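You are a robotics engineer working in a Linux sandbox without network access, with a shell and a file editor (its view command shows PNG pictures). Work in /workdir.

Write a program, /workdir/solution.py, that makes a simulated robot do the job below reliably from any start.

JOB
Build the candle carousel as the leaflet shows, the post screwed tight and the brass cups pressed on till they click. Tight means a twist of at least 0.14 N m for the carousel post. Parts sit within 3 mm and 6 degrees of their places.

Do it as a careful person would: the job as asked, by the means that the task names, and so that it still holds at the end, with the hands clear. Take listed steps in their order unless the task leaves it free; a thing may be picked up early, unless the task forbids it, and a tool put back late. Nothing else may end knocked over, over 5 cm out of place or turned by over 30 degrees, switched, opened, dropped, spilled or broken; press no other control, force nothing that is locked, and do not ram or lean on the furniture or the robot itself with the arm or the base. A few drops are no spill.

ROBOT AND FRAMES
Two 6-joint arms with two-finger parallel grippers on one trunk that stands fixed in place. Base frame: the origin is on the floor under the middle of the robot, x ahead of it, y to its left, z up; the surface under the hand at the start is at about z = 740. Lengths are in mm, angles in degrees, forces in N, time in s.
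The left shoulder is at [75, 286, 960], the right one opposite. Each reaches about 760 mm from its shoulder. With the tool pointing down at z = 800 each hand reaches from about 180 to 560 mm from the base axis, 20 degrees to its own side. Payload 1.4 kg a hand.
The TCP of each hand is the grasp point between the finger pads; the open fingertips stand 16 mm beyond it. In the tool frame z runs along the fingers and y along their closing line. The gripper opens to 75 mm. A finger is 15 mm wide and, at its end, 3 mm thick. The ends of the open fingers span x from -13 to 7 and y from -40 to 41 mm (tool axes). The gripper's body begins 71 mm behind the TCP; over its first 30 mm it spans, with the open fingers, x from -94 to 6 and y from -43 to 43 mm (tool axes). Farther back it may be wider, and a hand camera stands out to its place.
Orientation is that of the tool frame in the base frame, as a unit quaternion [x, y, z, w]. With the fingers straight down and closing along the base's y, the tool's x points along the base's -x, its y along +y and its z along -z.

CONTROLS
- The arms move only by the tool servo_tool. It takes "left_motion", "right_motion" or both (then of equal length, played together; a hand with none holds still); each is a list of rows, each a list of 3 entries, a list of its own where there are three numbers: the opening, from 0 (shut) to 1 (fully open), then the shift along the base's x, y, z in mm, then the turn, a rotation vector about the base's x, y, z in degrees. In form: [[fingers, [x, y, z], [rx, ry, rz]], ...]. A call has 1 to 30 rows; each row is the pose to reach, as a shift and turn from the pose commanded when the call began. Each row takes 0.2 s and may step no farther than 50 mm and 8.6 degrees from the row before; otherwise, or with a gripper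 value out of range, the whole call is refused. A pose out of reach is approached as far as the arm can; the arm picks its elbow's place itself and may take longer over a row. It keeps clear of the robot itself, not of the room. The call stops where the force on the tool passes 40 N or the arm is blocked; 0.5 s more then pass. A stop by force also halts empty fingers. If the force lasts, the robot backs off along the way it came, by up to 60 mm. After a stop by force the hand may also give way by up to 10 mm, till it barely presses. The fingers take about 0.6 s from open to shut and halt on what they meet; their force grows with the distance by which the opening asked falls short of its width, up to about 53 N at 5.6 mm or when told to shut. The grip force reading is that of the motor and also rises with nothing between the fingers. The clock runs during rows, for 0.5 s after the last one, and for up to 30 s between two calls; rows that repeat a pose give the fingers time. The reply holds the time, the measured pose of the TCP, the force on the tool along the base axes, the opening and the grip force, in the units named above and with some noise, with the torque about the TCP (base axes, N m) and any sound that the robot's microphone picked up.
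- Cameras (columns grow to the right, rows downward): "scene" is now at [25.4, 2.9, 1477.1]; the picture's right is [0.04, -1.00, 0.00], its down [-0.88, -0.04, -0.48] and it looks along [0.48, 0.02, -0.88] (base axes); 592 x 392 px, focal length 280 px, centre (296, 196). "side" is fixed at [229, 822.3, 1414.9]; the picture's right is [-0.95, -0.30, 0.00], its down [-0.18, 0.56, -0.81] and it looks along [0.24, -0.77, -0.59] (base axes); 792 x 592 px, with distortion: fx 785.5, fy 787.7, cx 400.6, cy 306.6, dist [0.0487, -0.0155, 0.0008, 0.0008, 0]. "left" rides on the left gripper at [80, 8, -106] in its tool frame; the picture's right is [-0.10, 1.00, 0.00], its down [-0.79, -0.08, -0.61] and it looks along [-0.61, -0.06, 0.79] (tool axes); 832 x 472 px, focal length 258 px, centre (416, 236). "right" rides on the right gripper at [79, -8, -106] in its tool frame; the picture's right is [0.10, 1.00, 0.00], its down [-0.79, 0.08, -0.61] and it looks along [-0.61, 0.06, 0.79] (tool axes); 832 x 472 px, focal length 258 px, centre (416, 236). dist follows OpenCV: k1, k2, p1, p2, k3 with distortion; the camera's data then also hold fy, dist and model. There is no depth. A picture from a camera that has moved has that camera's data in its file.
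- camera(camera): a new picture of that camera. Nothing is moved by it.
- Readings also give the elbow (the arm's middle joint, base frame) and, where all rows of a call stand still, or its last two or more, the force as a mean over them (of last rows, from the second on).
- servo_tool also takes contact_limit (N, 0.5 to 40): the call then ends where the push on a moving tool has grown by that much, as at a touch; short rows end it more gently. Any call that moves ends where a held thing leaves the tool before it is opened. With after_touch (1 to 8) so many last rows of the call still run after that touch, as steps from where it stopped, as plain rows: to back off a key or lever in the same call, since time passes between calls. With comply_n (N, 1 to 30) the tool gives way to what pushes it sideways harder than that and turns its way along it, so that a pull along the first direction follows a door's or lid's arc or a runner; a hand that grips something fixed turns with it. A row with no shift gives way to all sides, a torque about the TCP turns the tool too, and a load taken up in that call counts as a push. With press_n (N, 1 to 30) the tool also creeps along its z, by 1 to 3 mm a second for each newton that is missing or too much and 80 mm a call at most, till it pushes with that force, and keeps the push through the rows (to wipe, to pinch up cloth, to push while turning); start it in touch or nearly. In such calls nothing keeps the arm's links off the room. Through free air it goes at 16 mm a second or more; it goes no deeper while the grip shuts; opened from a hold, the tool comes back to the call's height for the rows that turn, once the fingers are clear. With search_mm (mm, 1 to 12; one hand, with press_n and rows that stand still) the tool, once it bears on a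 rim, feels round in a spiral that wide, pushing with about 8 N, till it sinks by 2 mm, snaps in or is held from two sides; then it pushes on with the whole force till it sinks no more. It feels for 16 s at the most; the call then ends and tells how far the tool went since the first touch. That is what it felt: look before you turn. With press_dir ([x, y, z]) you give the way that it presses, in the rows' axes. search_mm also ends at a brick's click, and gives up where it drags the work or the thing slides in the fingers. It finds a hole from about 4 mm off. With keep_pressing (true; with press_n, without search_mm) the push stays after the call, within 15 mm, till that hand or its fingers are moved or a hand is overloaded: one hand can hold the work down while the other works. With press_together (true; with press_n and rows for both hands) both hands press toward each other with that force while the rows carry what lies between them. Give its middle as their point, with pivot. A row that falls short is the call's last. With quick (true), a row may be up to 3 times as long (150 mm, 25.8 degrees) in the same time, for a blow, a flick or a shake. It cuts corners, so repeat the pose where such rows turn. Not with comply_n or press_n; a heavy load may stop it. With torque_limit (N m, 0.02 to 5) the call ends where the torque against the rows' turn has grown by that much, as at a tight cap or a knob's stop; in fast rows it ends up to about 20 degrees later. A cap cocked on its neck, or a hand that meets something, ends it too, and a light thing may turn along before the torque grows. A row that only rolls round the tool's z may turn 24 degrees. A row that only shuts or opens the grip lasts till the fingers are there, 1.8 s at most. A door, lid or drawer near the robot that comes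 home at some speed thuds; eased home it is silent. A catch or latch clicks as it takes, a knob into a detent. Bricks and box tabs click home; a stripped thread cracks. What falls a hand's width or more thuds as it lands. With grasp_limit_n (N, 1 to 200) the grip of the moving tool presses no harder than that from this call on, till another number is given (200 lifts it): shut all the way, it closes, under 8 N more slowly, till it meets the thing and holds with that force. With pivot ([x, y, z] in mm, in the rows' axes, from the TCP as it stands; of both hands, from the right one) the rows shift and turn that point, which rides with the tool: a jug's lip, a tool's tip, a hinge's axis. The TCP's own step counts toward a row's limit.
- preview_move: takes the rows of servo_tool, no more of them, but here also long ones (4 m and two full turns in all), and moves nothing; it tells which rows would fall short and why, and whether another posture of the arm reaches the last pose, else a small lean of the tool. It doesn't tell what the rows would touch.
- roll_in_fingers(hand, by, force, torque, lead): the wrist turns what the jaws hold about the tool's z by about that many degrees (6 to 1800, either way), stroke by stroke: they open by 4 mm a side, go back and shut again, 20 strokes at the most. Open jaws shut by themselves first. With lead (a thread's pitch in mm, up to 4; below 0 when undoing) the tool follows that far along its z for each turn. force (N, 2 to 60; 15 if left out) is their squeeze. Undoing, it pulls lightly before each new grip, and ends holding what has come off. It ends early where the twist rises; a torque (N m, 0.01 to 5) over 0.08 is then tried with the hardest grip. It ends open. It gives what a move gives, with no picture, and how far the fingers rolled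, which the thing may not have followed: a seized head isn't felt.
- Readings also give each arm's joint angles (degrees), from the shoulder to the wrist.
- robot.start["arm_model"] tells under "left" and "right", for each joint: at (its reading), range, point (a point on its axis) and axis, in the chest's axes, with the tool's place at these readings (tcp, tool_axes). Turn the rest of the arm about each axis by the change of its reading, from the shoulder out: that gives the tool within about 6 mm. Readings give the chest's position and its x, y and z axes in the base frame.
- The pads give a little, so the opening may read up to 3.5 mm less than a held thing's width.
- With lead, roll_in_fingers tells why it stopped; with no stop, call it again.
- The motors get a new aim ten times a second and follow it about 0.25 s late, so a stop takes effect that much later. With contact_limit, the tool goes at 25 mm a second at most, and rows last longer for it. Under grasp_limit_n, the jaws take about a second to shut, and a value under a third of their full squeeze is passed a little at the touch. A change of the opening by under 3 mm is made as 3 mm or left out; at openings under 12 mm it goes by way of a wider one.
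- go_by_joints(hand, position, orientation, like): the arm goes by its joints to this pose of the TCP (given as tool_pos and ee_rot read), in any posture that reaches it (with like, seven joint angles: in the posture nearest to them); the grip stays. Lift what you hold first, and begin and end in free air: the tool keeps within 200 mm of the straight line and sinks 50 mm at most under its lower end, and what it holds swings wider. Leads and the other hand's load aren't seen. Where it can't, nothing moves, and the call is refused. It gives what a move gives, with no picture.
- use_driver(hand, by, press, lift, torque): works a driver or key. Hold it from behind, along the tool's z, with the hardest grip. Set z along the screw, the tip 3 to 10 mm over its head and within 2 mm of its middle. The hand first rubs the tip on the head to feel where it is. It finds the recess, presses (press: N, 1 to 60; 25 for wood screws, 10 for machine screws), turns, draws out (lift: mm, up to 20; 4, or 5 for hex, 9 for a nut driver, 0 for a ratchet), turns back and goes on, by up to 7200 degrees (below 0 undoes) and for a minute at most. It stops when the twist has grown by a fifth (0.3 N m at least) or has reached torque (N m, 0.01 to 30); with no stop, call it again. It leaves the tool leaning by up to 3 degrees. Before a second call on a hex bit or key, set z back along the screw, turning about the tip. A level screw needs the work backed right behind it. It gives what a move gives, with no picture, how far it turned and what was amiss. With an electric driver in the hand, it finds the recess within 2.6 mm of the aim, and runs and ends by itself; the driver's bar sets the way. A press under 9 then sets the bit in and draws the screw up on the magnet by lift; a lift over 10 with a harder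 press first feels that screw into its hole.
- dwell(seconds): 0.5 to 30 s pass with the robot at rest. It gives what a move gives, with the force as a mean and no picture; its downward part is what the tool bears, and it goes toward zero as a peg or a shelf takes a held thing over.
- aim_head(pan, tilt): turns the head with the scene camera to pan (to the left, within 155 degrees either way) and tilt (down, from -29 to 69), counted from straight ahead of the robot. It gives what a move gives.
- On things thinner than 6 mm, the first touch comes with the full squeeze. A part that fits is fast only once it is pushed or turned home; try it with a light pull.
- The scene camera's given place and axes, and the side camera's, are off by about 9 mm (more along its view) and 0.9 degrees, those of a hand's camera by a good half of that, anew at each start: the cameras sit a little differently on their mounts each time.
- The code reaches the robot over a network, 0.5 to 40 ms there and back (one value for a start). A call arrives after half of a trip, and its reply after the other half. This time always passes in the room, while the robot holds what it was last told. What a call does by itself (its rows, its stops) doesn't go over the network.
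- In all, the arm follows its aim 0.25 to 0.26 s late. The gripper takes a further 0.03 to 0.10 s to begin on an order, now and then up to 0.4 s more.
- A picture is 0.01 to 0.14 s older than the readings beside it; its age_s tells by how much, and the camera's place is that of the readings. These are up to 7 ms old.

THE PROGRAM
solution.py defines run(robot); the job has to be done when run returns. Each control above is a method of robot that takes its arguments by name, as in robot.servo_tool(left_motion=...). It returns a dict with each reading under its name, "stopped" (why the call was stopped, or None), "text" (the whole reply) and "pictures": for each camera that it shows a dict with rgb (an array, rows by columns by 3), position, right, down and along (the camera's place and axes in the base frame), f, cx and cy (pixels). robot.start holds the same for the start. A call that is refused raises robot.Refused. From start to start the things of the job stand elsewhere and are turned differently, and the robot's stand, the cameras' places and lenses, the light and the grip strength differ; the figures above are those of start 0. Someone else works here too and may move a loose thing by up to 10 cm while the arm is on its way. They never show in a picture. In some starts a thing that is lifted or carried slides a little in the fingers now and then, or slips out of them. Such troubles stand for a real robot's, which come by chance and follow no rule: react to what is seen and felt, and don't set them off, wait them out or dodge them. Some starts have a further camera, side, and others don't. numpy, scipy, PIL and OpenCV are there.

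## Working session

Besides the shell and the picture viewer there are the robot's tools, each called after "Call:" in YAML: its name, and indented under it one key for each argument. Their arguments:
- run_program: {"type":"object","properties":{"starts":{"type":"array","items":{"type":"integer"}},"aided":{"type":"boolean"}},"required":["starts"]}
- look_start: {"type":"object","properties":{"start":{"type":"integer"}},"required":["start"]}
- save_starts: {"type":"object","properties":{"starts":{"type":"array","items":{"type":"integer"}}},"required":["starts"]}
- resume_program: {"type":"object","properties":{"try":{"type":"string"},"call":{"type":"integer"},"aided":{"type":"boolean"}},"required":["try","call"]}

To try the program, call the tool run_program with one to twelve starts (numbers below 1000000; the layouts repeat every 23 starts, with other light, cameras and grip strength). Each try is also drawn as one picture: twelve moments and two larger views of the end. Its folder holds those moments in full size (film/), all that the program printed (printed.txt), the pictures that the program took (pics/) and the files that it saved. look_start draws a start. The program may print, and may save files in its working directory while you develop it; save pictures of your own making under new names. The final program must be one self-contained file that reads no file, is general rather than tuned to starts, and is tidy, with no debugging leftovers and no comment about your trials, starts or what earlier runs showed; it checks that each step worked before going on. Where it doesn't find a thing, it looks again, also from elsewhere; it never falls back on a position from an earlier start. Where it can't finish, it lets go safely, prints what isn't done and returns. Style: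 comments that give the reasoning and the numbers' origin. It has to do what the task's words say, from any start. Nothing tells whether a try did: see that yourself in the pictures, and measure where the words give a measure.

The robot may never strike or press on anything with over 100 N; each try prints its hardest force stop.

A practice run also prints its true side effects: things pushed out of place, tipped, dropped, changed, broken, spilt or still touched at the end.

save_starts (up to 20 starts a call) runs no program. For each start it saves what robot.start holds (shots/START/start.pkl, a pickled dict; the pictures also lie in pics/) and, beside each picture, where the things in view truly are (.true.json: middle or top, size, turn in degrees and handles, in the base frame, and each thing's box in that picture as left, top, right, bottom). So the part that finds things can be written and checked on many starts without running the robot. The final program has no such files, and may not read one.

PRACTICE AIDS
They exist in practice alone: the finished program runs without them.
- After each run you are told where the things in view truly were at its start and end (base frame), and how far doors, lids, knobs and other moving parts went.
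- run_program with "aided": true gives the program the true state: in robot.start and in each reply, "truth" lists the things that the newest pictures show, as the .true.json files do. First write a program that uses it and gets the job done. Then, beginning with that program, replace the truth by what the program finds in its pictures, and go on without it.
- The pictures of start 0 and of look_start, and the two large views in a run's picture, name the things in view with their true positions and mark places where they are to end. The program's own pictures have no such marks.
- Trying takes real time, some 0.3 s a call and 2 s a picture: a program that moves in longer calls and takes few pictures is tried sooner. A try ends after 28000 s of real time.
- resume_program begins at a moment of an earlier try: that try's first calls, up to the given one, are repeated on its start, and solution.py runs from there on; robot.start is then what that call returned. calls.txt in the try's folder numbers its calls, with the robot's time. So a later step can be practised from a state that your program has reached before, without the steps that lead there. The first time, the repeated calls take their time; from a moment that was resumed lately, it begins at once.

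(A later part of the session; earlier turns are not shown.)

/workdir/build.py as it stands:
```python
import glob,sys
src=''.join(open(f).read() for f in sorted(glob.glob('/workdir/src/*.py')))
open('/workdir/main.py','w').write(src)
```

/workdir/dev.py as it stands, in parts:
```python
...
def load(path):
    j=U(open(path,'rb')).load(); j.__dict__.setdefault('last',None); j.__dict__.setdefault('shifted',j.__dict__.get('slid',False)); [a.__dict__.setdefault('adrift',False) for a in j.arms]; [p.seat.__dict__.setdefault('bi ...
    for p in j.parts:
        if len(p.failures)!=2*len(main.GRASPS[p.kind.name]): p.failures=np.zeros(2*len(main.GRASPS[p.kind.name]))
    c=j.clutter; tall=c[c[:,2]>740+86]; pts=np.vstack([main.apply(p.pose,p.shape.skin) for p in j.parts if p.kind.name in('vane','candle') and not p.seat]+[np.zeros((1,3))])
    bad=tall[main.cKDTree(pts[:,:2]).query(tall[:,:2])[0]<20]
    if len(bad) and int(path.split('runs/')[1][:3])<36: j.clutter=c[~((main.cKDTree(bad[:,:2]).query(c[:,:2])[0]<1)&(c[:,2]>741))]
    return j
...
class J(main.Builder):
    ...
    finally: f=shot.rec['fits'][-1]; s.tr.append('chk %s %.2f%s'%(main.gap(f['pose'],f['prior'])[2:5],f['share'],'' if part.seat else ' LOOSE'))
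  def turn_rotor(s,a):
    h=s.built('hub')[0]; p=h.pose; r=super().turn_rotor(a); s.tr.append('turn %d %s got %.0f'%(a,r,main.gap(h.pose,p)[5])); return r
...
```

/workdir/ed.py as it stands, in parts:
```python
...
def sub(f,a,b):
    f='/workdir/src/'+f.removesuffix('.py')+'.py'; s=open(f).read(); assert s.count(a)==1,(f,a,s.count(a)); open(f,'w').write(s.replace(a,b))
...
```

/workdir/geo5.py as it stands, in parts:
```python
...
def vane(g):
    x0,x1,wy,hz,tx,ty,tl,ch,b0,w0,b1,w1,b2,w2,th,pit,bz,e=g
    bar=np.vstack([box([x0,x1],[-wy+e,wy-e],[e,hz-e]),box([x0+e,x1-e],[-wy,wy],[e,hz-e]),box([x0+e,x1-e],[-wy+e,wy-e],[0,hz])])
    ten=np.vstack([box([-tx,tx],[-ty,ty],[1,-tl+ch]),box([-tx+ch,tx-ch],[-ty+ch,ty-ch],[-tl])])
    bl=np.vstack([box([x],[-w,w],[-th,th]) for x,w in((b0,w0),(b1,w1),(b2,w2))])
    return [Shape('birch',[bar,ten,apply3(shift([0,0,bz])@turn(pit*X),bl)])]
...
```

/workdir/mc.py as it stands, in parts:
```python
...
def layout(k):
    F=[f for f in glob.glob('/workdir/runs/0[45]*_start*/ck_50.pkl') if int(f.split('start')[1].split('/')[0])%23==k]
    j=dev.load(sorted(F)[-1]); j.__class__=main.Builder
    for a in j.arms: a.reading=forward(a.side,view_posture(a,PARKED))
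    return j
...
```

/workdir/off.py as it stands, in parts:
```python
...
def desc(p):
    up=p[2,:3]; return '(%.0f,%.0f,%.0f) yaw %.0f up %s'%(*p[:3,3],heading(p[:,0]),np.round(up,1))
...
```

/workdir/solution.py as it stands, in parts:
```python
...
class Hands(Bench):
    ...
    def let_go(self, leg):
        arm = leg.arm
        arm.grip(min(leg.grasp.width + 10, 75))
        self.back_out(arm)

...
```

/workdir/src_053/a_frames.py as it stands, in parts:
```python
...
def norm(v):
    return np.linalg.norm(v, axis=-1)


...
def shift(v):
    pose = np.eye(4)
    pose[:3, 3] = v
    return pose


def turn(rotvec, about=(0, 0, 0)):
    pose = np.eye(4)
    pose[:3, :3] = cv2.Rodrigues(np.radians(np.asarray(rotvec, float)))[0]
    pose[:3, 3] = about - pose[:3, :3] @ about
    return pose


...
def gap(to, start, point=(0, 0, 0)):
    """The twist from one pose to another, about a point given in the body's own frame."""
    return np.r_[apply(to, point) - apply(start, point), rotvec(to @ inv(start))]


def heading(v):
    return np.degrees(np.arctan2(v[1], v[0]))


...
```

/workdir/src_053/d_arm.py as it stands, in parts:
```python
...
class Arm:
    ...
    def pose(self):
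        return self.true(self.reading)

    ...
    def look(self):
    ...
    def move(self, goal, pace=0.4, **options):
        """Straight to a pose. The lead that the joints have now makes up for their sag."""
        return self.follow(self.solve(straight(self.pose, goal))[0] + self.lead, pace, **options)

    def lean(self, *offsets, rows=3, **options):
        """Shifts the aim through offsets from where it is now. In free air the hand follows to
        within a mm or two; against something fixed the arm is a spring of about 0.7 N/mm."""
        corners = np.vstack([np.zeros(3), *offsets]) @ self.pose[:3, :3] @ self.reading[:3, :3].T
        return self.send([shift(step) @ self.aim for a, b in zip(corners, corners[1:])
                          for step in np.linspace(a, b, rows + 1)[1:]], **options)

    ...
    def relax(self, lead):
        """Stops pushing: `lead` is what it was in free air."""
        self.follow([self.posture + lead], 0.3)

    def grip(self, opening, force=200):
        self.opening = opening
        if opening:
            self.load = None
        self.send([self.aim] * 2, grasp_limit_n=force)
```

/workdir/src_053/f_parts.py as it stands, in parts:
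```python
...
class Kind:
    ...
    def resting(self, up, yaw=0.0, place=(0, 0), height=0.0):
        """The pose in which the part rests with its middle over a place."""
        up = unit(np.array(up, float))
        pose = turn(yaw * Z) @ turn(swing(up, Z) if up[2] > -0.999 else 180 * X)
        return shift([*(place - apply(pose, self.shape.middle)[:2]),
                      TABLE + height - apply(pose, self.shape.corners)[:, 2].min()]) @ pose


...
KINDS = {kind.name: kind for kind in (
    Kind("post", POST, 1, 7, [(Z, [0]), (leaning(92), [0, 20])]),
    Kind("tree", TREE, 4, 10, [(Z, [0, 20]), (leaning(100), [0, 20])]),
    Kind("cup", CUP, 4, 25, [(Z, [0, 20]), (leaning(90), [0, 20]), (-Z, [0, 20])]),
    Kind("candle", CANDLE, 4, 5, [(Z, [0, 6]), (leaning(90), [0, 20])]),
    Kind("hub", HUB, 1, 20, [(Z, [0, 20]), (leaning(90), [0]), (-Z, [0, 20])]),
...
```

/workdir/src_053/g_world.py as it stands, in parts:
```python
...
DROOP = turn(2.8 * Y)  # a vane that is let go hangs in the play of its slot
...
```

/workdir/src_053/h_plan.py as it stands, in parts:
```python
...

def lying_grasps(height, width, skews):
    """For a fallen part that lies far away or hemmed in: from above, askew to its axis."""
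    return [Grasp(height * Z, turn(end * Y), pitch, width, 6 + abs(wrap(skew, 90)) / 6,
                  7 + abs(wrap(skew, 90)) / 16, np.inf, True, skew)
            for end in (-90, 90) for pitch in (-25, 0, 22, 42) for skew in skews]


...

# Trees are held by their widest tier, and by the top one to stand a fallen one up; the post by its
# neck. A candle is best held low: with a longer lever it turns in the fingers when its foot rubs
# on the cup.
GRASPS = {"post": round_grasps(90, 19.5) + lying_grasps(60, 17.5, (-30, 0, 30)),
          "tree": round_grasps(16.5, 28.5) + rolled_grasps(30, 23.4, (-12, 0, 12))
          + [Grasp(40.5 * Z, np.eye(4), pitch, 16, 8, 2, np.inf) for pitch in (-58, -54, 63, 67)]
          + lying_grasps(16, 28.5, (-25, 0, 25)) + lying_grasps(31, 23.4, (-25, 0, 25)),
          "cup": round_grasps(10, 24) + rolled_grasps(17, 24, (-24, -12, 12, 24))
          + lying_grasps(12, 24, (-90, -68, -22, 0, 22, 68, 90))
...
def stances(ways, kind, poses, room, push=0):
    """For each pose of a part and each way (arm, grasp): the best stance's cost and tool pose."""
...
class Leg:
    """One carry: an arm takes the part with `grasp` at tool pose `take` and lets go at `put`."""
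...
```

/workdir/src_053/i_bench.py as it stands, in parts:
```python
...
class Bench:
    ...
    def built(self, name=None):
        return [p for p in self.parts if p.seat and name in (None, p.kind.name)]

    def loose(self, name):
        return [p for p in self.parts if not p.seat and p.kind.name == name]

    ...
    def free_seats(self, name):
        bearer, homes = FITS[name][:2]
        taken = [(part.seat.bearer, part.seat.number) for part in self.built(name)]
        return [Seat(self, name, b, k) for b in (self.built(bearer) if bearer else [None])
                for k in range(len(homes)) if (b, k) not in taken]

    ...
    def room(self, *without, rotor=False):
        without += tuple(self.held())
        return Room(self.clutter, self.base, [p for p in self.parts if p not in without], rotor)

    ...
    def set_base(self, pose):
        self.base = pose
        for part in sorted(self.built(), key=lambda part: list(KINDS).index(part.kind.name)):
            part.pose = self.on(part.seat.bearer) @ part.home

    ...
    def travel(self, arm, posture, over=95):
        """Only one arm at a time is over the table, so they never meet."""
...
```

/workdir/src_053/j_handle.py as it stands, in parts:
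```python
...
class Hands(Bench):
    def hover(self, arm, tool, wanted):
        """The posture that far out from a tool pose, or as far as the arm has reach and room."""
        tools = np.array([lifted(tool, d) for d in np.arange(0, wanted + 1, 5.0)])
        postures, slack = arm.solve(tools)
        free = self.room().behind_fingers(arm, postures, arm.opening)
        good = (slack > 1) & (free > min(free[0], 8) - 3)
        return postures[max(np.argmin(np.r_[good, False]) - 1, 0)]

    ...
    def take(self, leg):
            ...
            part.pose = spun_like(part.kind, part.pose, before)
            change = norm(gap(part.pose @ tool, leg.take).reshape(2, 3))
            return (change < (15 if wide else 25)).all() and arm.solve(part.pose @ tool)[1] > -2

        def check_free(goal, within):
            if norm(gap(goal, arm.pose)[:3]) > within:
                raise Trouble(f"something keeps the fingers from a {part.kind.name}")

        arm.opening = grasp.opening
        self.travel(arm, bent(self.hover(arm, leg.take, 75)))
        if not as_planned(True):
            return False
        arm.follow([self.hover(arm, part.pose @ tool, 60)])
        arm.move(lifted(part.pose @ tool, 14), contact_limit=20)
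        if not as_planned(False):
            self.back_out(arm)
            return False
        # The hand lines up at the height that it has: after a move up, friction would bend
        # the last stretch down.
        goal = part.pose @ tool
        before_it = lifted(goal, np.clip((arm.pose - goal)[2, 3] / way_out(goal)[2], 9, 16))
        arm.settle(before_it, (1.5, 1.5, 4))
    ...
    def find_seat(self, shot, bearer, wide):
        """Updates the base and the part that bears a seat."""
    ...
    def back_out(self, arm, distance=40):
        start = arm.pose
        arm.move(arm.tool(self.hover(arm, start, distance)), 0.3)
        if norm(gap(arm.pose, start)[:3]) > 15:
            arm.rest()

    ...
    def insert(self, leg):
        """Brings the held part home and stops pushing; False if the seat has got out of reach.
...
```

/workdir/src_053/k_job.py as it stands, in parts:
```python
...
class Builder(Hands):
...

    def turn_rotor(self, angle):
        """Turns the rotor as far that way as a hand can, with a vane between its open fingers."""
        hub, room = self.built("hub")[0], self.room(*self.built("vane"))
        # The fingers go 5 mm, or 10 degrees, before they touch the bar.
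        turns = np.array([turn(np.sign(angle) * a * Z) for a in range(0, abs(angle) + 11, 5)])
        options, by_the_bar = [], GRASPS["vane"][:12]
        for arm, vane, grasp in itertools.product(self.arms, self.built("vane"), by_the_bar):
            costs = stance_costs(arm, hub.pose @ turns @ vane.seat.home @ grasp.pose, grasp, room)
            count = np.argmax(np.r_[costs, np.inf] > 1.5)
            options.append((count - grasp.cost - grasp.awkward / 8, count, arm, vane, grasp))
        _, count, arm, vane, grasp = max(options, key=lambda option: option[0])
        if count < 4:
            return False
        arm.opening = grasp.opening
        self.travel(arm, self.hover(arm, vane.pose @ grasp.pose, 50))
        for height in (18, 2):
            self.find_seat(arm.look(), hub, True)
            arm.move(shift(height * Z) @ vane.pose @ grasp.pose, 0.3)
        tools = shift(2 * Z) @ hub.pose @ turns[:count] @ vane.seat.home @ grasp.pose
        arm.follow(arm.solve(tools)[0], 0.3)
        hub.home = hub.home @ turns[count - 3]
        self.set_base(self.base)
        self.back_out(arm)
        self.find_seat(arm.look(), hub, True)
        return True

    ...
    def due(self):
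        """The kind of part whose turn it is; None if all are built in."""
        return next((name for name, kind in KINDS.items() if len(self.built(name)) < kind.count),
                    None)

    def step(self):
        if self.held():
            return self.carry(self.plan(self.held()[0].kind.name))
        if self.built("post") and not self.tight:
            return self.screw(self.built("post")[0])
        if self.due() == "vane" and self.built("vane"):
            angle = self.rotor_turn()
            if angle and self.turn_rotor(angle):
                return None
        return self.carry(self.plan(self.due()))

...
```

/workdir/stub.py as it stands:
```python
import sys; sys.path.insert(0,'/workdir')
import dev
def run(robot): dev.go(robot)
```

```bash
cd /workdir; cat ed.py q7.py off.py; cat q2.py | head -40; cat lg.py sp.py; ls runs | tail -15
```

```text
"development only: small editing helpers"
def sub(f,a,b):
    f='/workdir/src/'+f.removesuffix('.py')+'.py'; s=open(f).read(); assert s.count(a)==1,(f,a,s.count(a)); open(f,'w').write(s.replace(a,b))
def between(f,a,b,new):
    f='/workdir/src/'+f.removesuffix('.py')+'.py'; s=open(f).read(); assert s.count(a)==1,(f,a,s.count(a)); i=s.index(a); j=s.index(b,i+1) if b else len(s); open(f,'w').write(s[:i]+new+s[j:])
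from mc import *
bad=pickle.load(open('mc.pkl','rb'))
K=KINDS['tree']
def lying(at,h): p=K.resting(K.rests[1][0],0,at); return turn((h-heading(p[:,2]))*Z,[*at,0])@p
bad[8,'tree',1]=(np.array([lying((705+d,-415),h) for h in (-8,5,15,23,30) for d in (0,-4)]),0)
C=[(h,w,end,skew,pitch) for h,w in ((5,15.6),(16,28.5),(31,23.4),(41,16)) for end in (-90,90) for skew in (-50,-38,-25,-12,0,12,25,38,50) for pitch in (36,42,47,52,57)]
G=[Grasp(h*Z,turn(end*Y),pitch,w,6+abs(skew)/6,0,np.inf,True,skew) for h,w,end,skew,pitch in C]
rows=[];lab=[]
for (k,name,ly),(P,n) in bad.items():
    if name=='tree' and ly and len(P):
        j=layout(k); room=j.room(*j.parts)
        c=np.minimum(*[stances([(a,g) for g in G],K,P,room)[0] for a in j.arms]); rows.append(c); lab+=[(k,p) for p in P]
c=np.vstack(rows); ok=np.isfinite(c)
for (k,p),o in zip(lab,ok): print(k,np.int32(apply(p,K.shape.middle)[:2]),'%.0f'%heading(p[:,2]),o.sum(),[(C[i][0],*C[i][2:]) for i in np.flatnonzero(o)][:5])
left=ok.any(1)
while left.any():
    i=ok[left].sum(0).argmax(); print(C[i],ok[left][:,i].sum()); left&=~ok[:,i]
"development only: offline look at checkpoints"
import dev,main,numpy as np,glob,time
from main import *
def ck(run,k,n):
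    j=dev.load(f'/workdir/runs/{int(run):03d}_start{k}/ck_{n}.pkl'); j.__class__=main.Builder; return j
def desc(p):
    up=p[2,:3]; return '(%.0f,%.0f,%.0f) yaw %.0f up %s'%(*p[:3,3],heading(p[:,0]),np.round(up,1))
def plot(j,extra=(),path='v/a.png',scale=1.3):
    "top view: x up, y left"
    W,H=int(1300*scale),int(640*scale); im=np.full((H,W,3),60,np.uint8); f=lambda p:np.int32(np.c_[(650-np.atleast_2d(p)[:,1])*scale,(780-np.atleast_2d(p)[:,0])*scale])
    if j.bare is not None:
        for q in f(CORNER+CELL*np.argwhere(j.bare)): cv2.circle(im,tuple(q),3,(110,90,70),-1)
    c=j.clutter[j.clutter[:,2].argsort()]
    for p,q in zip(c,f(c)): v=int(min(255,90+(p[2]-740)*1.5)); cv2.circle(im,tuple(q),3,(v,v,v),-1)
    cv2.circle(im,tuple(f(j.base[:3,3])[0]),int(100*scale),(40,70,120),-1)
    col=dict(post=(120,170,220),tree=(0,200,0),cup=(0,220,255),candle=(0,0,255),hub=(60,60,220),vane=(170,230,250))
    def sh(shape,pose,c,t=-1):
        for pc in shape.pieces:
            h=cv2.convexHull(f(apply(pose,pc))); cv2.fillConvexPoly(im,h,c) if t<0 else cv2.polylines(im,[h],True,c,t)
    for p in j.parts: sh(p.shape,p.pose,col[p.kind.name])
    for shape,pose,c in extra: sh(shape,pose,c,1)
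    if path: cv2.imwrite(path,im)
    return im
def first(k):
    "the newest first-look checkpoint of a layout"
    f=sorted(g for g in glob.glob(f'/workdir/runs/*_start{k}/ck_50.pkl'))[-1]; j=dev.load(f); j.__class__=main.Builder
    for a in j.arms: a.reading=forward(a.side,view_posture(a,PARKED))
    return j
import numpy as np,glob,cv2,vw
# start: base start, base end (x,y,yaw), candles, trees, hub (x,y,yaw), vanes (x,y,yaw); copied from the run's true end positions
T={86:((500,45),(463,45,-88),[(466,-33),(459,123),(541,48),(385,42)],[(499,85),(426,5),(422,82),(503,9)],(463,45,30),[(518,13,-30),(462,-19,-90),(407,14,-150),(408,78,150),(519,77,30),(463,109,90)]),
87:((450,-5),(449,-7,-89),[(450,-85),(371,-8),(527,-5),(447,71)],[(487,-44),(486,33),(410,31),(411,-46)],(448,-7,-125),[(476,-65,-65),(485,46,55),(512,-13,-5),(412,-60,-125),(385,-2,175),(421,51,115)]),
88:((280,38),(313,40,96),[(390,48),(322,-38),(235,31),(304,117)],[(355,6),(346,81),(279,-2),(271,73)],(313,39,-147),[(310,103,93),(316,-25,-87),(256,69,153),(259,5,-147),(370,10,-27),(367,74,33)]),
89:((402,-45),(401,-46,-92),[(399,-124),(480,-49),(324,-43),(404,32)],[(441,-9),(364,-7),(361,-82),(438,-85)],(402,-46,141),[(461,-23,21),(391,-109,-99),(352,-5,141),(412,18,81),(451,-86,-39),(342,-69,-159)]),
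90:((500,45),(467,47,-88),[(470,-31),(389,43),(464,124),(545,50)],[(503,86),(507,10),(427,83),(430,7)],(467,46,-48),[(487,107,72),(404,33,-168),(530,60,12),(447,-14,-108),(509,-2,-48),(424,94,132)]),
91:((410,-27),(410,-28,-92),[(412,50),(488,-30),(332,-25),(408,-105)],[(447,-67),(449,9),(370,-65),(372,12)],(410,-27,87),[(413,37,87),(353,-57,-153),(464,-62,-33),(467,2,27),(356,7,147),(407,-91,-93)]),
92:((450,-5),(451,-4,-90),[(451,-82),(373,-5),(529,-4),(450,73)],[(489,34),(412,34),(489,-42),(413,-43)],(451,-4,157),[(392,20,157),(458,-68,-83),(510,-29,-23),(443,59,97),(502,34,37),(400,-43,-143)]),
93:((450,-5),(452,-6,-88),[(454,-83),(374,-8),(449,72),(530,-3)],[(412,31),(415,-44),(492,-43),(489,34)],(452,-6,76),[(513,13,16),(436,-68,-104),(498,-50,-44),(390,-24,-164),(406,39,136),(467,57,76)]),
94:((454,-101),(454,-101,-90),[(532,-101),(376,-101),(453,-179),(454,-23)],[(416,-139),(492,-139),(493,-63),(416,-62)],(454,-101,-47),[(472,-40,73),(392,-116,-167),(410,-55,133),(498,-148,-47),(436,-162,-107),(517,-86,13)]),
95:((384,-41),(385,-41,-88),[(463,-38),(307,-43),(388,-119),(382,37)],[(348,-80),(422,-2),(345,-4),(424,-78)],(385,-41,167),[(447,-55,-13),(404,-102,-73),(429,6,47),(323,-27,167),(341,-88,-133),(366,21,107)])}
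def ring(c,r,a0,n): a=np.radians(a0+360/n*np.arange(n)); return np.array(c[:2])+r*np.c_[np.cos(a),np.sin(a)]
def off(P,Q):
    d=np.linalg.norm(np.array(P)[:,None,:2]-Q,axis=2); assert len(set(d.argmin(1)))==len(Q); return d.min(1).max()
for k,(b0,b,ca,tr,h,va) in T.items():
    print(k,'base moved %.0f'%np.hypot(b[0]-b0[0],b[1]-b0[1]),'candles %.1f trees %.1f hub %.1f vanes %.1f mm, %d deg'%(off(ca,ring(b,78,b[2],4)),off(tr,ring(b,54,b[2]+45,4)),np.hypot(h[0]-b[0],h[1]-b[1]),off(va,ring(h,64,h[2],6)),max(abs((v[2]-h[2]+30)%60-30) for v in va)))
ims=[cv2.imread(sorted(glob.glob(f'runs/054_start{k}/film/*.png'))[-1]) for k in T]; print(ims[0].shape)
vw.montage([cv2.resize(i[20:260,90:560],None,fx=1.1,fy=1.1) for i in ims],3,'v/a.png',[str(k) for k in T])
"development only: python lg.py RUN START from to"
import sys,see,numpy as np,main
D=see.opened(*sys.argv[1:3]); a,b=map(int,sys.argv[3:5])
for n,name,k,r in D['log']:
    if a<=n<=b and name!='camera':
        h=k.get('hand') or ('left' if 'left_motion' in k else 'right'); rows=k.get(h+'_motion'); extra=[l for l in r['text'].split('\n') if not l.startswith(('left_','right_','left j','right j','clock','chest','head'))]
        print(n,h[0],name[:5] if not rows else '%dx o%.0f %s'%(len(rows),rows[-1][0]*75,np.array(rows[-1][1])),{x:v for x,v in k.items() if 'motion' not in x and x not in('press_dir','hand')} or '','t%.1f'%r['clock'],np.array(r[h+'_tool_pos']),'F',np.array(r[h+'_contact_force']),'Mz',r[h+'_moment'][2],'w',r[h+'_gripper_width'],' | '.join(extra)[:int(sys.argv[5]) if len(sys.argv)>5 else 200])
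"development only: pictures of a single-file run: python sp.py RUN START lo hi lists low shots; with n=.. shows them"
import glob,json,os,sys,numpy as np,cv2,vw
o=dict(a.split('=') for a in sys.argv[1:] if '=' in a); A=[a for a in sys.argv[1:] if '=' not in a]
num=lambda f:int(os.path.basename(f).split('_')[0])
F=sorted(glob.glob(f'runs/{int(A[0]):03d}_start{A[1]}/pics/*.json'),key=num)
if 'n' in o:
    sel=[f for f in F if str(num(f)) in o['n'].split(',')]
    vw.montage([cv2.imread(f[:-5]+'.png')[0:400,130:700] for f in sel],int(o.get('c',3)),'v/a.png',[os.path.basename(f) for f in sel],float(o.get('z',.9)))
else:
    print(' '.join('%d%s:%d,%d,%d'%(num(f),os.path.basename(f).split('_')[1][0],*p) if p[2]<1005 else '.' for f in F if int(A[2])<=num(f)<=int(A[3]) for p in [json.load(open(f))['position']]))
054_start91
054_start92
054_start93
054_start94
054_start95
055_start100
055_start101
055_start102
055_start103
055_start104
055_start105
055_start96
055_start97
055_start98
055_start99
```

```bash
cd /workdir; cat src/b_shapes.py src/f_parts.py
```

```text
# ---------------------------------------------------------------------------------------------
# Shapes. All sizes were measured in close pictures. A round part's origin is the middle of its
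# underside, with z along its axis.
# ---------------------------------------------------------------------------------------------

def circle(radius, height, count=32, centre=(0, 0)):
    a = np.radians(np.arange(count) * 360 / count)
    return np.c_[centre[0] + radius * np.cos(a), centre[1] + radius * np.sin(a),
                 np.full(count, float(height))]


def lathe(*profile, count=32, centre=(0, 0)):
    """A convex turned piece, from (radius, height) pairs."""
    return np.vstack([circle(r, z, count, centre) for r, z in profile])


def box(xs, ys, zs):
    return np.array(list(itertools.product(xs, ys, zs)), float)


def polar(radius, angle):
    return radius * np.array([np.cos(np.radians(angle)), np.sin(np.radians(angle))])


class Shape:
    """A union of convex pieces in one colour, perhaps with dark holes that open upwards.

    A `tip` is a thin piece in another colour: it is not looked for, but it is in the way.
    """

    def __init__(self, colour, pieces, mouths=None, tip=np.zeros((0, 3))):
        self.colour, self.pieces, self.mouths, self.tip = colour, pieces, mouths, tip
        self.corners = np.vstack(pieces)
        self.middle = (self.corners.min(0) + self.corners.max(0)) / 2
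        self.above, self.within = -np.inf, np.inf  # edges count above this z and within this x

    def sunk(self, depth, within=np.inf):
        """The same shape with its foot that deep in a hole, where no camera sees it."""
        shape = copy.copy(self)
        shape.above, shape.within = self.corners[:, 2].min() + depth, within
        return shape

    @cached_property
    def planes(self):
        return [np.unique(ConvexHull(piece).equations.round(4), axis=0) for piece in self.pieces]

    def distance(self, points):
        """From each point to the shape (a little short near corners); negative inside."""
        return np.min([(points @ p[:, :3].T + p[:, 3]).max(1) for p in self.planes], axis=0)

    def scatter(self, nearest, farthest, count):
        """Evenly spread points whose distance from the shape lies in a range."""
        points = np.random.default_rng(0).uniform(self.corners.min(0) - farthest,
                                                  self.corners.max(0) + farthest, (40000, 3))
        distance = np.concatenate([self.distance(some) for some in np.split(points, 20)])
        points = points[(distance > nearest) & (distance < farthest)]
        chosen, apart = [], np.full(len(points), np.inf)
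        for _ in range(count):
            chosen.append(points[apart.argmax()])
            apart = np.minimum(apart, norm(points - chosen[-1]))
        return np.array(chosen)

    @cached_property
    def core(self):
        return self.scatter(-99, -0.8, 60)

    @cached_property
    def halo(self):
        return self.scatter(4, 8, 80)

    @cached_property
    def skin(self):
        """Points about 4 mm apart on the surface, for checking clearance."""
        area = sum(ConvexHull(piece).area for piece in self.pieces)
        return np.vstack([self.tip, self.scatter(-1.5, 0.3, min(int(area / 16), 2500))])


class Group:
    """Shapes that move as one body: the first in its own frame, the others at poses on it."""

    def __init__(self, shape, others):
        self.middle, self.first, self.others = shape.middle, shape, others


def round_mouths(radius, height, centres, count=24):
    return (np.vstack([circle(radius, height, count, c) for c in centres]),
            np.vstack([circle(1, 0, count) for _ in centres]))


def slot_mouths(x0, x1, y, height, poses):
    t, one = np.linspace(0.15, 0.85, 5), np.ones(5)
    points = np.vstack([np.c_[x0 + (x1 - x0) * t, s * y * one, height * one] for s in (-1, 1)]
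                       + [np.c_[x * one, y * (2 * t - 1), height * one] for x in (x0, x1)])
    outward = np.repeat([-Y, Y, -X, X], 5, axis=0)
    return (np.vstack([apply(pose, points) for pose in poses]),
            np.vstack([outward @ pose[:3, :3].T for pose in poses]))


def bevelled(xs, ys, zs, bevel=0.6):
    inner = [np.add(span, (bevel, -bevel)) for span in (xs, ys, zs)]
    return np.vstack([box(xs, *inner[1:]), box(inner[0], ys, inner[2]), box(*inner[:2], zs)])


def fingers(width):
    """Both fingers in the tool frame. A station is z, near x, far x and thickness."""
    stations = [(16, 6.5, -3.9, 2.8), (12, 5.6, -7.9, 3.4), (0, 6.8, -18.2, 5.4),
                (-12, 6.8, -25.4, 7.8), (-30, 6.8, -33.3, 15.4), (-55, 6.8, -52, 25.8)]
    pieces = []
    for side in (-1, 1):
        rings = [np.array([[near, 0, z], [far, 0, z], [near, t, z], [far, min(t, 3 + t / 5), z]])
                 * [1, side, 1] + side * width / 2 * Y for z, near, far, t in stations]
        pieces += [np.vstack(rings[a:b]) for a, b in ((0, 3), (2, 4), (3, 5), (4, 6))]
    return Shape("dark", pieces)


def gripper(width):
    """All of the hand that its own camera sees: fingers, their sliders and the body."""
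    slider = width / 2 + 28
    return Shape("dark", fingers(width).pieces + [box((-70, 8), (-slider, slider), (-72, -55)),
                                                  box((-94, 10), (-50, 50), (-125, -62))])


HOLES = [polar(54, 45 + 90 * k) for k in range(4)]
PINS = [polar(78, 90 * k) for k in range(4)]
BASE = Shape("brown", [lathe((98, 0), (100, 2.2), (100, 17), (97, 20), count=96)],
             round_mouths(8.4, 19, HOLES))
PIN = Shape("brass", [lathe((3.9, 0), (3.9, 4), (3.1, 6.1), count=16)])
POST = Shape("beech", [lathe((13, 0), (14, 1), (14, 31), (9, 39)), lathe((9, 39), (7.9, 113.5)),
                       lathe((7.9, 113.5), (10.9, 120.5), (10.9, 123.5))],
             tip=lathe((6, 125), (3, 131), (3, 138), (3, 145), count=4))
TREE = Shape("green", [lathe((6.8, 0), (7.8, 1), (7.8, 10.8)),
                       lathe((14.2, 10.8), (14.2, 19), (9, 28)),
                       lathe((11.8, 28), (11.8, 31.8), (5.6, 41)),
                       lathe((8.3, 41), (8.3, 42.7), (0.7, 56))])
CUP = Shape("brass", [lathe((11.7, 0), (12.4, 0.7), (12.4, 2.6), (10.8, 9)),
                      lathe((10.8, 9), (9.6, 20.7)),
                      lathe((9.6, 20.7), (12.7, 23.4), (12.7, 24.4))])
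CANDLE = Shape("red", [lathe((6.3, 0), (7, 0.7), (7, 59.5), (2.6, 69.5))],
               tip=lathe((1, 78), count=2))
SLOTS = [turn(60 * k * Z) for k in range(6)]
HUB = Shape("red", [lathe((16, 0), (28, 5), (28, 30.3), (27.3, 31), count=64)])
SLOTTED_HUB = Shape("red", HUB.pieces, slot_mouths(14.8, 24.15, 3.15, 29.9, SLOTS))
# A vane's origin is where the tenon leaves the bar; x runs out to the blade, the tenon along -z.
VANE = Shape("birch", [
    bevelled((-5.5, 34.3), (-5, 5), (0, 12)),
    np.vstack([box((-4.5, 4.5), (-3, 3), (1, -12)), box((-3.5, 3.5), (-2, 2), (-13,))]),
    apply(shift(6 * Z) @ turn(30 * X), np.vstack([
        box((x,), (-half, half), (-1.2, 1.2)) for x, half in ((28, 7), (85.6, 19), (94.5, 12))]))])


# ---------------------------------------------------------------------------------------------
# The kinds of parts, and finding them
# ---------------------------------------------------------------------------------------------

def leaning(angle):
    """Which way is up, in a round part's frame, when its axis leans by this much."""
    return apply(turn(angle * Y), Z)


class Kind:
    """`rests` are the ways a part can lie: which way is up in its frame, and the heights of
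    its lowest point above the table (on a rack or on the base it is not 0). They are the faces
    of the part's hull that have its centre of mass above them. A part that is let go leaning by
    `rocks` rights itself; that is half the angle at which it would fall over."""

    def __init__(self, name, shape, count, rocks, rests):
        self.name, self.shape, self.count = name, shape, count
        self.rocks, self.rests = rocks, rests
        self.round = shape is not VANE
        self.usual = 1 if self.round else 3  # how many of the rests occur without a fall

    def in_rack(self, pose):
        foot = apply(pose, self.shape.corners)[:, 2].min() - TABLE
        return self.shape in (CANDLE, VANE) and tilt(pose) < 10 and 2.5 < foot < 16

    def showing(self, pose):
        """The shape of a loose part, without what is hidden in the candles' rack."""
        return CANDLE.sunk(14) if self.round and self.in_rack(pose) else self.shape

    def resting(self, up, yaw=0.0, place=(0, 0), height=0.0):
        """The pose in which the part rests with its middle over a place."""
        up = unit(np.array(up, float))
        pose = turn(yaw * Z) @ turn(swing(up, Z) if up[2] > -0.999 else 180 * X)
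        return shift([*(place - apply(pose, self.shape.middle)[:2]),
                      TABLE + height - apply(pose, self.shape.corners)[:, 2].min()]) @ pose


ON_SIDE, BLADE_FLAT = (0.106, -0.982, 0.159), (-0.16, -0.54, 0.83)  # the usual rests of a vane
UPSIDE_DOWN = (0, 0.2, -0.98)
# Attitudes from which a vane that is let go tips into the first two, by its centre of mass.
TIPS_ON_SIDE, TIPS_FLAT = (0.14, -0.93, -0.34), (-0.13, -0.62, 0.77)
NEARLY_UPRIGHT = (-0.14, -0.17, 0.97)
KINDS = {kind.name: kind for kind in (
    Kind("post", POST, 1, 7, [(Z, [0]), (leaning(92), [0, 20])]),
    Kind("tree", TREE, 4, 10, [(Z, [0, 20]), (leaning(100), [0, 20])]),
    Kind("cup", CUP, 4, 25, [(Z, [0, 20]), (leaning(90), [0, 20]), (-Z, [0, 20])]),
    Kind("candle", CANDLE, 4, 5, [(Z, [0, 6]), (leaning(90), [0, 20])]),
    Kind("hub", HUB, 1, 20, [(Z, [0, 20]), (leaning(90), [0]), (-Z, [0, 20])]),
    Kind("vane", VANE, 6, 0, [(ON_SIDE, [0, 20]), (BLADE_FLAT, [0, 10, 20]), ((-0.05, 0, 1), [11]),
                              (UPSIDE_DOWN, [0, 20]), ((-0.04, 0.66, -0.75), [0]),
                              ((0.132, 0.991, 0), [0])]))}
LEVELS = np.arange(0, 133, CELL)  # heights above the table; the post's wood ends at 124


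def right_way_round(kind, shots, pose):
    """Turns a pose over if the part only looks the same that way up.

    A vane cannot lie rolled by 7 to 22 degrees, but one that is upside down seems to.
    A cup's foot is flat from 5 mm outwards, whereas its top has a bore of radius 7. Between rings
    at 6 and 10 mm the log of the colour differs by under 0.25 on the foot, over 0.45 on the top.
    """
    if kind.shape is VANE and 7 < heading([pose[2, 2], -pose[2, 1]]) < 22:
        middle = apply(pose, VANE.middle)
        return kind.resting(UPSIDE_DOWN, heading(pose[:, 0]), middle[:2],
                            20 * (middle[2] > TABLE + 22))
    votes = 0.0
    for shot, (height, outward) in itertools.product(shots, ((0, -1), (24.4, 1))):
        rings = shot.project(apply(pose, [circle(radius, height) for radius in (6.2, 10)]))
        sight = shot.eye[:3, 3] - apply(pose, height * Z)
        facing = outward * unit(sight) @ pose[:3, 2]
        if kind.shape is CUP and facing > 0.35 and shot.sees(np.vstack(rings)).all():
            contrast = np.median(norm(np.diff(np.log(sample(shot.raw, rings) + 4.0), axis=0)))
            votes += outward * min(contrast - 0.35, 0.3) * (facing / norm(sight)) ** 2
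    return pose if votes >= 0 else pose @ turn(180 * Y, CUP.middle)


class Survey:
    """Several pictures merged into a grid of small cubes over the table.

    For each colour a cube holds the pictures' vote, from 1 (all show that colour there) to -1
    (all show bare table behind it). Any other colour may be something in the way, so it counts
    only a third against.
    """

    def __init__(self, shots):
        self.shots = shots
        names = ["table", "beech", "green", "brass", "red", "birch"]
        sums = np.zeros((len(LEVELS), *GRID, len(names) + 1), np.float32)
        cells = CORNER + CELL * np.moveaxis(np.indices(GRID), 0, -1)
        for shot in shots:
            seen = 1 - shot.hidden
            layers = [shot.colour(name) * seen for name in names] + [np.float32(seen)]
            nearness = np.float32(200**2 / (200**2 + norm(cells - shot.eye[:2, 3]) ** 2))
            for some in (slice(0, 4), slice(4, 7)):  # OpenCV warps four layers at the most
                image = np.dstack(layers[some])
                for k, level in enumerate(LEVELS):
                    sums[k, ..., some] += (shot.flat(image, TABLE + level, CORNER, GRID, CELL)
                                           * nearness[..., None])
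        sums[..., :-1] /= sums[..., -1:] + 0.05
        self.shares = dict(zip(names, np.moveaxis(sums, -1, 0)))

    def votes(self, colour):
        own, table = self.shares[colour], self.shares["table"]
        return own - table - (1 - own - table) / 3

    def showing(self, shape, pose):
        """The pictures that have a shape in view, the best first."""
        core = apply(pose, shape.core)
        merits = [(shot.sees(shot.project(core)).mean(), norm(shot.eye[:3, 3] - core[0]))
                  for shot in self.shots]
        return [self.shots[k] for k in np.argsort([far / 1000 - seen for seen, far in merits])
                if merits[k][0] > 0.7]

    def presence(self, shape, pose):
        """The best pictures' vote for a shape's colour inside it, against the table's and the
        base's. Other colours may be something in front, so they don't count."""
        votes = []
        for shot in self.showing(shape, pose)[:5]:
            uv = shot.project(apply(pose, shape.core))[None]
            own = shot.colour(shape.colour, uv)
            behind = np.maximum(shot.colour("table", uv), shot.colour("brown", uv))
            votes.append((own - behind * (1 - own)).mean())
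        return np.mean(votes) if votes else 0.0

    def askew(self, shape, pose):
        """The pose of a tree that has been knocked askew in its shallow hole; else `pose` itself.
        Upright ones seem to lean by 8 degrees at the most."""
        shots = self.showing(shape, pose)[:5]
        if shape is not TREE or not shots:
            return pose
        fit = Fit(shots, TREE.sunk(7.5), pose, [3, 3, 3, 12, 12, 1], (10, 7, 5, 3, 2))
        return fit.pose if tilt(fit.pose) > 12 and fit.share > 0.6 else pose

    def guesses(self, kind):
        """Resting poses in which a kind's shape covers its colour and little else, best first:
        (score, whether it is a usual rest, pose)."""
        votes = self.votes(kind.shape.colour)
        seeds = np.argwhere(votes[:12].max(0) > 0.25)
        votes = np.pad(votes, ((0, 30), (30, 30), (30, 30)), constant_values=-1)
        strides = np.array([votes.shape[2], 1, votes[0].size])
        anchors = (seeds + 30) @ strides[:2]
        guesses = []
        # End for end a lying part covers much the same cubes, so both ways get their guesses.
        for (rest, (up, heights)), half in itertools.product(enumerate(kind.rests), (0, 180)):
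            yaws = [0] if kind.round and abs(up[2]) > 0.99 else range(half, half + 180, 8)
            if half not in yaws:
                continue
            poses = [kind.resting(up, yaw, height=h) for h in heights for yaw in yaws]
            scores = np.zeros((len(poses), len(seeds)))
            for score, pose in zip(scores, poses):
                for points, sign in ((kind.shape.core, 1), (kind.shape.halo, -1)):
                    cubes = np.rint((apply(pose, points) - TABLE * Z) / CELL).astype(int)
                    cubes = cubes[cubes[:, 2] >= 0]
                    score += sign * votes.ravel()[anchors[:, None] + cubes @ strides].mean(1)
            best, left = scores.argmax(0), scores.max(0)
            for _ in range(kind.count + (14 if rest < kind.usual else 4)):
                if not len(left) or left.max() < (0.25 if rest < kind.usual else 0.5):
                    break
                k = left.argmax()
                guesses.append((left[k], rest < kind.usual,
                                shift([*(CORNER + CELL * seeds[k]), 0]) @ poses[best[k]]))
                left[norm(seeds - seeds[k]) * CELL < 20] = 0
        return sorted(guesses, key=lambda guess: -guess[0] - guess[1])

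    def confirm(self, kind, pose):
        """Fits a guess to the pictures that show it best; returns the pose and how well it fits."""
        shots = self.showing(kind.shape, pose)[:5]
        if not shots:
            return pose, 0.0
        lean = 0.3 if kind.round and abs(pose[2, 2]) > 0.99 else 6
        pose = Fit(shots, kind.showing(pose), pose, [4, 4, 0.3, lean, lean, 6], (5, 3, 2)).pose
        shares = sorted(Fit([s], kind.showing(pose), pose, [1.5, 1.5, 1.5, 1, 1, 1], (3, 2)).share
                        for s in shots)
        return right_way_round(kind, self.showing(kind.shape, pose), pose), np.mean(shares[-3:])

    def find(self, kind, base, taken, seats, fallen):
        """The poses of the parts of one kind, the surest first, leaving out those in `taken`.

        A hub, cup or vane looks much the same upside down, but is hardly so unless one has
        `fallen`. A part that has slipped from the fingers may also be in one of the free `seats`.
        True parts fit with a share of 0.7 or more; wax bars and the like reach 0.5.
        """
        def possible(pose):
            return (BASE.distance(apply(inv(base) @ pose, kind.shape.core)) < -4).mean() < 0.1 \
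                and not any(overlap(kind, pose, other) for other in taken)

        checked, bonus = [], 0.2 if fallen else 1.0
        seats = [self.askew(kind.shape, pose) for pose in seats * fallen]
        in_seats = [(1.5 * self.presence(kind.shape, pose), True, pose) for pose in seats]
        for score, usual, pose in in_seats + self.guesses(kind):
            rival = max([c[0] for c in checked if overlap(kind, pose, c[2])] + [0])
            if score > 0.25 and rival < score + bonus * usual + 1.9 and possible(pose):
                pose, share = self.confirm(kind, pose)
                if share > (0.45 if usual else 0.6) and score + 2 * share > 1.8 and possible(pose):
                    checked.append((score + 2 * share + bonus * usual, score + 2 * share, pose))
        found = []
        for _, merit, pose in sorted(checked, key=lambda c: -c[0]):
            if not any(overlap(kind, pose, other) for _, other in found):
                found.append((merit, pose))
        return [pose for _, pose in sorted(found, key=lambda f: -f[0])]


def overlap(kind, pose, other):
    return (kind.shape.distance(apply(inv(other) @ pose, kind.shape.core)) < 4).mean() > 0.25
```

```bash
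cd /workdir; export OMP_NUM_THREADS=1 OPENBLAS_NUM_THREADS=1; cat > /tmp/e1.py <<'EOF'
import sys; sys.path.insert(0,'/workdir')
from ed import *
sub('k_job','''        arm.opening = grasp.opening
        self.travel(arm, self.hover(arm, vane.pose @ grasp.pose, 50))
        for height in (18, 2):
            self.find_seat(arm.look(), hub, True)
            arm.move(shift(height * Z) @ vane.pose @ grasp.pose, 0.3)
        tools =''','''        self.straddle(arm, vane, grasp, 2)
        tools =''')
sub('k_job','''    def turn_rotor(self, angle):''','''    def straddle(self, arm, vane, grasp, higher):
        """Puts the open fingers round the bar of a vane that is in the hub."""
        arm.opening = grasp.opening
        self.travel(arm, self.hover(arm, vane.pose @ grasp.pose, 50))
        for height in (higher + 16, higher):
            self.find_seat(arm.look(), vane.seat.bearer, True)
            arm.move(shift(height * Z) @ vane.pose @ grasp.pose, 0.3)

    def push_home(self, vane, seat):
        """For a vane that seems to stand proud in its slot. Pulling it out would lift the rotor."""
        proud = max((vane.pose - seat.pose)[2, 3], 0)
        vane.seat, vane.home = seat, seat.home @ DROOP
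        self.set_base(self.base)
        ways = [(arm, grasp) for arm, grasp in self.ways("vane") if grasp.awkward < 5]
        costs = stances(ways, vane.kind, [vane.pose], self.room(*self.built("vane")))[0][0]
        if np.isfinite(costs.min()):
            arm, grasp = ways[(costs + [grasp.awkward for _, grasp in ways]).argmin()]
            self.straddle(arm, vane, grasp, proud)
            lead = arm.lead
            arm.grip(0, 30)
            arm.lean(-(proud + 8) * Z, rows=6)  # friction takes up to 8 mm of a move down
            arm.relax(lead)
            arm.grip(grasp.opening)
            self.back_out(arm)

    def turn_rotor(self, angle):''')
sub('k_job','''        if self.due() == "vane" and self.built("vane"):
''','''        for vane, seat in itertools.product(self.loose("vane"), self.free_seats("vane")):
            off = gap(vane.pose, seat.pose)
            if norm(off[:2]) < 8 and abs(off[2]) < seat.depth - 2 and norm(off[3:]) < 15:
                return self.push_home(vane, seat)
        if self.due() == "vane" and self.built("vane"):
''')
sub('h_plan','''def lying_grasps(height, width, skews):''','''def lying_grasps(height, width, skews, pitches=(-25, 0, 22, 42)):''')
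sub('h_plan','''for end in (-90, 90) for pitch in (-25, 0, 22, 42) for skew in skews]''','''for end in (-90, 90) for pitch in pitches for skew in skews]''')
sub('h_plan','''          + lying_grasps(16, 28.5, (-25, 0, 25)) + lying_grasps(31, 23.4, (-25, 0, 25)),''','''          + lying_grasps(16, 28.5, (-25, 0, 25)) + lying_grasps(31, 23.4, (-25, 0, 25))
          + lying_grasps(4.5, 15.6, (-20, 0, 20), (42, 52)),''')
sub('h_plan','''# Trees are held by their widest tier, and by the top one to stand a fallen one up; the post by its
# neck. A candle is best held low: with a longer lever it turns in the fingers when its foot rubs
# on the cup.''','''# Trees are held by their widest tier, by the top one to stand a fallen one up, and by the stem to
# fetch one that lies far out; the post by its neck. A candle is best held low: with a longer lever
# it turns in the fingers when its foot rubs on the cup.''')
EOF
python /tmp/e1.py; python build.py; cat mc.py; cat src/a_frames.py | sed -n 1,109p
```

```text
"development only: moved and tipped parts, and which grasps reach them"
from off import *
import pickle,sys
def layout(k):
    F=[f for f in glob.glob('/workdir/runs/0[45]*_start*/ck_50.pkl') if int(f.split('start')[1].split('/')[0])%23==k]
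    j=dev.load(sorted(F)[-1]); j.__class__=main.Builder
    for a in j.arms: a.reading=forward(a.side,view_posture(a,PARKED))
    return j
def samples(j,name,n,rng,lying):
    K=KINDS[name]; out=[]
    for p in j.loose(name):
        room=j.room(p); c=0
        for _ in range(n*3):
            a=rng.uniform(0,360); at=apply(p.pose,K.shape.middle)[:2]+polar(rng.uniform(40,108),a)
            if not K.round: pose=K.resting(ON_SIDE,heading(p.pose[:,0])+rng.normal()*20,at)
            elif lying: pose=K.resting(K.rests[1][0],0,at); pose=turn((a+180*(rng.random()<.3)+rng.normal()*25-heading(pose[:,2]))*Z,[*at,0])@pose
            else: pose=K.resting(Z,0,at)
            pts=apply(pose,K.shape.skin); cells=np.clip(np.int32((pts[:,:2]-CORNER)/CELL),0,np.subtract(GRID,1))
            if room.from_things(pts,30).min()>8 and j.bare[cells[:,0],cells[:,1]].all() and c<n: out.append(pose); c+=1
    return np.array(out)
if __name__=='__main__':
  rng=np.random.default_rng(0); bad={}
  for k in range(23):
    j=layout(k); s=[]
    for name,lying in (('tree',0),('tree',1),('cup',0),('cup',1)):
        P=samples(j,name,20,rng,lying); room=j.room(*j.parts)
        far=np.flatnonzero((P[:,0,3]>540)|(P[:,0,3]<260)|(norm(P[:,:2,3]-j.base[:2,3])<135))
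        c=stances(j.ways(name),KINDS[name],P[far],room)[0].min(1) if len(far) else np.zeros(0)
        bad[k,name,lying]=(P[far][np.isinf(c)],len(P)); s.append('%s%d %d/%d'%(name,lying,np.isinf(c).sum(),len(P)))
    print(k,*s,flush=True)
  pickle.dump(bad,open('mc.pkl','wb'))
  for key in (('tree',0),('tree',1),('cup',0),('cup',1)): print(key,sum(len(v[0]) for k,v in bad.items() if k[1:]==key)/sum(v[1] for k,v in bad.items() if k[1:]==key))
"""Builds the candle carousel in the leaflet's order: post, trees, cups, candles, hub, vanes.

The motors' readings miss the true hand by degrees, so everything rests on the hand cameras:
the arms are first calibrated on the carousel's base, every part is found by fitting its shape
to pictures, and each part is steered onto its seat with both of them in one picture.
Lengths are in mm, angles in degrees, and a pose is a 4 x 4 matrix.
"""
import copy
import itertools
import re
from functools import cache, cached_property

import cv2
import numpy as np
from scipy import ndimage
from scipy.optimize import least_squares
from scipy.spatial import ConvexHull, cKDTree
from scipy.spatial.transform import Rotation


class Trouble(Exception):
    """One attempt at a step went wrong; the caller may look again and retry."""


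# ---------------------------------------------------------------------------------------------
# Poses
# ---------------------------------------------------------------------------------------------

X, Y, Z = np.eye(3)
TABLE = 740.0


def norm(v):
    return np.linalg.norm(v, axis=-1)


def unit(v):
    return v / np.maximum(norm(v), 1e-9)[..., None]


def wrap(angle, period=360.0):
    return (angle + period / 2) % period - period / 2


def ramp(x, zero, one):
    return np.clip((x - zero) / (one - zero), 0, 1)


def shift(v):
    pose = np.eye(4)
    pose[:3, 3] = v
    return pose


def turn(rotvec, about=(0, 0, 0)):
    pose = np.eye(4)
    pose[:3, :3] = cv2.Rodrigues(np.radians(np.asarray(rotvec, float)))[0]
    pose[:3, 3] = about - pose[:3, :3] @ about
    return pose


def twist(step, about):
    """A turn by step[3:] about a point, then a shift by step[:3]."""
    return shift(step[:3]) @ turn(step[3:], about)


def inv(pose):
    return np.linalg.inv(pose)


def apply(pose, points):
    return np.asarray(points, float) @ pose[:3, :3].T + pose[:3, 3]


def ride(poses, points):
    """Points as each of several poses carries them."""
    return np.c_[points[:, :3], np.ones(len(points))] @ poses[..., :3, :].swapaxes(-1, -2)


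def rotvec(pose):
    return Rotation.from_matrix(pose[..., :3, :3]).as_rotvec(degrees=True)


def gap(to, start, point=(0, 0, 0)):
    """The twist from one pose to another, about a point given in the body's own frame."""
    return np.r_[apply(to, point) - apply(start, point), rotvec(to @ inv(start))]


def heading(v):
    return np.degrees(np.arctan2(v[1], v[0]))


def angle_between(a, b):
    return np.degrees(np.arctan2(norm(np.cross(a, b)), np.dot(a, b)))


def tilt(pose):
    return angle_between(pose[:3, 2], Z)


def swing(a, b):
    """The shortest rotation vector that takes direction a to direction b."""
    return unit(np.cross(a, b)) * angle_between(a, b)


def tool_pose(position, yaw=0.0, pitch=0.0, roll=0.0):
    """Fingers down, the camera looking along yaw; pitch leans the fingertips that way."""
    return (shift(position) @ turn(yaw * Z) @ turn(roll * X) @ turn(-pitch * Y)
            @ np.diag([-1.0, 1, -1, 1]))
```

```bash
cd /workdir; export OMP_NUM_THREADS=1 OPENBLAS_NUM_THREADS=1; python - <<'EOF'
from ed import *
sub('h_plan','lying_grasps(4.5, 15.6,','lying_grasps(3, 15.6,')
EOF
python build.py; cat > q8.py <<'EOF'
from mc import *
bad=pickle.load(open('mc.pkl','rb'))
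K=KINDS['tree']
def lying(at,h): p=K.resting(K.rests[1][0],0,at); return turn((h-heading(p[:,2]))*Z,[*at,0])@p
j=layout(8); room=j.room(*j.parts)
P=np.array([lying((705+d,-415),h) for h in (-8,5,15,23,30) for d in (0,-4)])
print(stances(j.ways('tree'),K,P,room)[0].min(1))
n=m=0
for (k,name,ly),(P,_) in bad.items():
    if name=='tree' and ly and len(P):
        j=layout(k); room=j.room(*j.parts); c=stances(j.ways('tree'),K,P,room)[0].min(1); n+=len(c); m+=np.isfinite(c).sum()
print(m,n)
j=layout(8); t=sorted(j.loose('tree'),key=lambda p:-p.pose[0,3])[0]; print(desc(t.pose)); t.pose=lying((705,-415),15)
for p in j.parts:
    if p.kind.name=='post': p.seat=j.free_seats('post')[0]; p.home=shift(20*Z)
j.set_base(j.base)
t0=time.time(); L=Leg(j,t,j.free_seats('tree'),True); print(L.cost,L.choice%len(GRASPS['tree']),desc(L.take),desc(L.put),desc(L.goal),time.time()-t0)
EOF
python q8.py
```

```text
[4.2 4.2 4.3 4.1 3.7 3.6 3.6 3.6 3.6 3.6]
19 34
(597,-444,739) yaw 0 up [-0. -0.  1.]
19.517781106776013 88 (675,-423,766) yaw -128 up [-0.5 -0.3 -0.8] (268,110,766) yaw -63 up [-0.7  0.1 -0.7] (265,113,757) yaw 100 up [ 1.   0.  -0.2] 21.010071754455566
```

```bash
cd /workdir; python - <<'EOF'
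s=open('dev.py').read()
s=s.replace("  def turn_rotor(s,a):","""  def let_go(s,leg):
    if leg.part.kind.name=='vane' and leg.part.seat and os.path.exists('/workdir/proud.txt') and str(len(s.built('vane'))) in open('/workdir/proud.txt').read().split():
      z=leg.arm.pose[2,3]
      for _ in range(5):
        if leg.arm.pose[2,3]-z<4.5: leg.arm.lean(3*main.Z)
      s.tr.append('TEST proud %.1f'%(leg.arm.pose[2,3]-z))
    super().let_go(leg)
  def push_home(s,v,seat):
    s.tr.append('PUSH %s'%main.gap(v.pose,seat.pose)); super().push_home(v,seat)
  def turn_rotor(s,a):""")
open('dev.py','w').write(s)
EOF
echo "2 4 6" > proud.txt; cp stub.py solution.py
```

```text
(no output)
```

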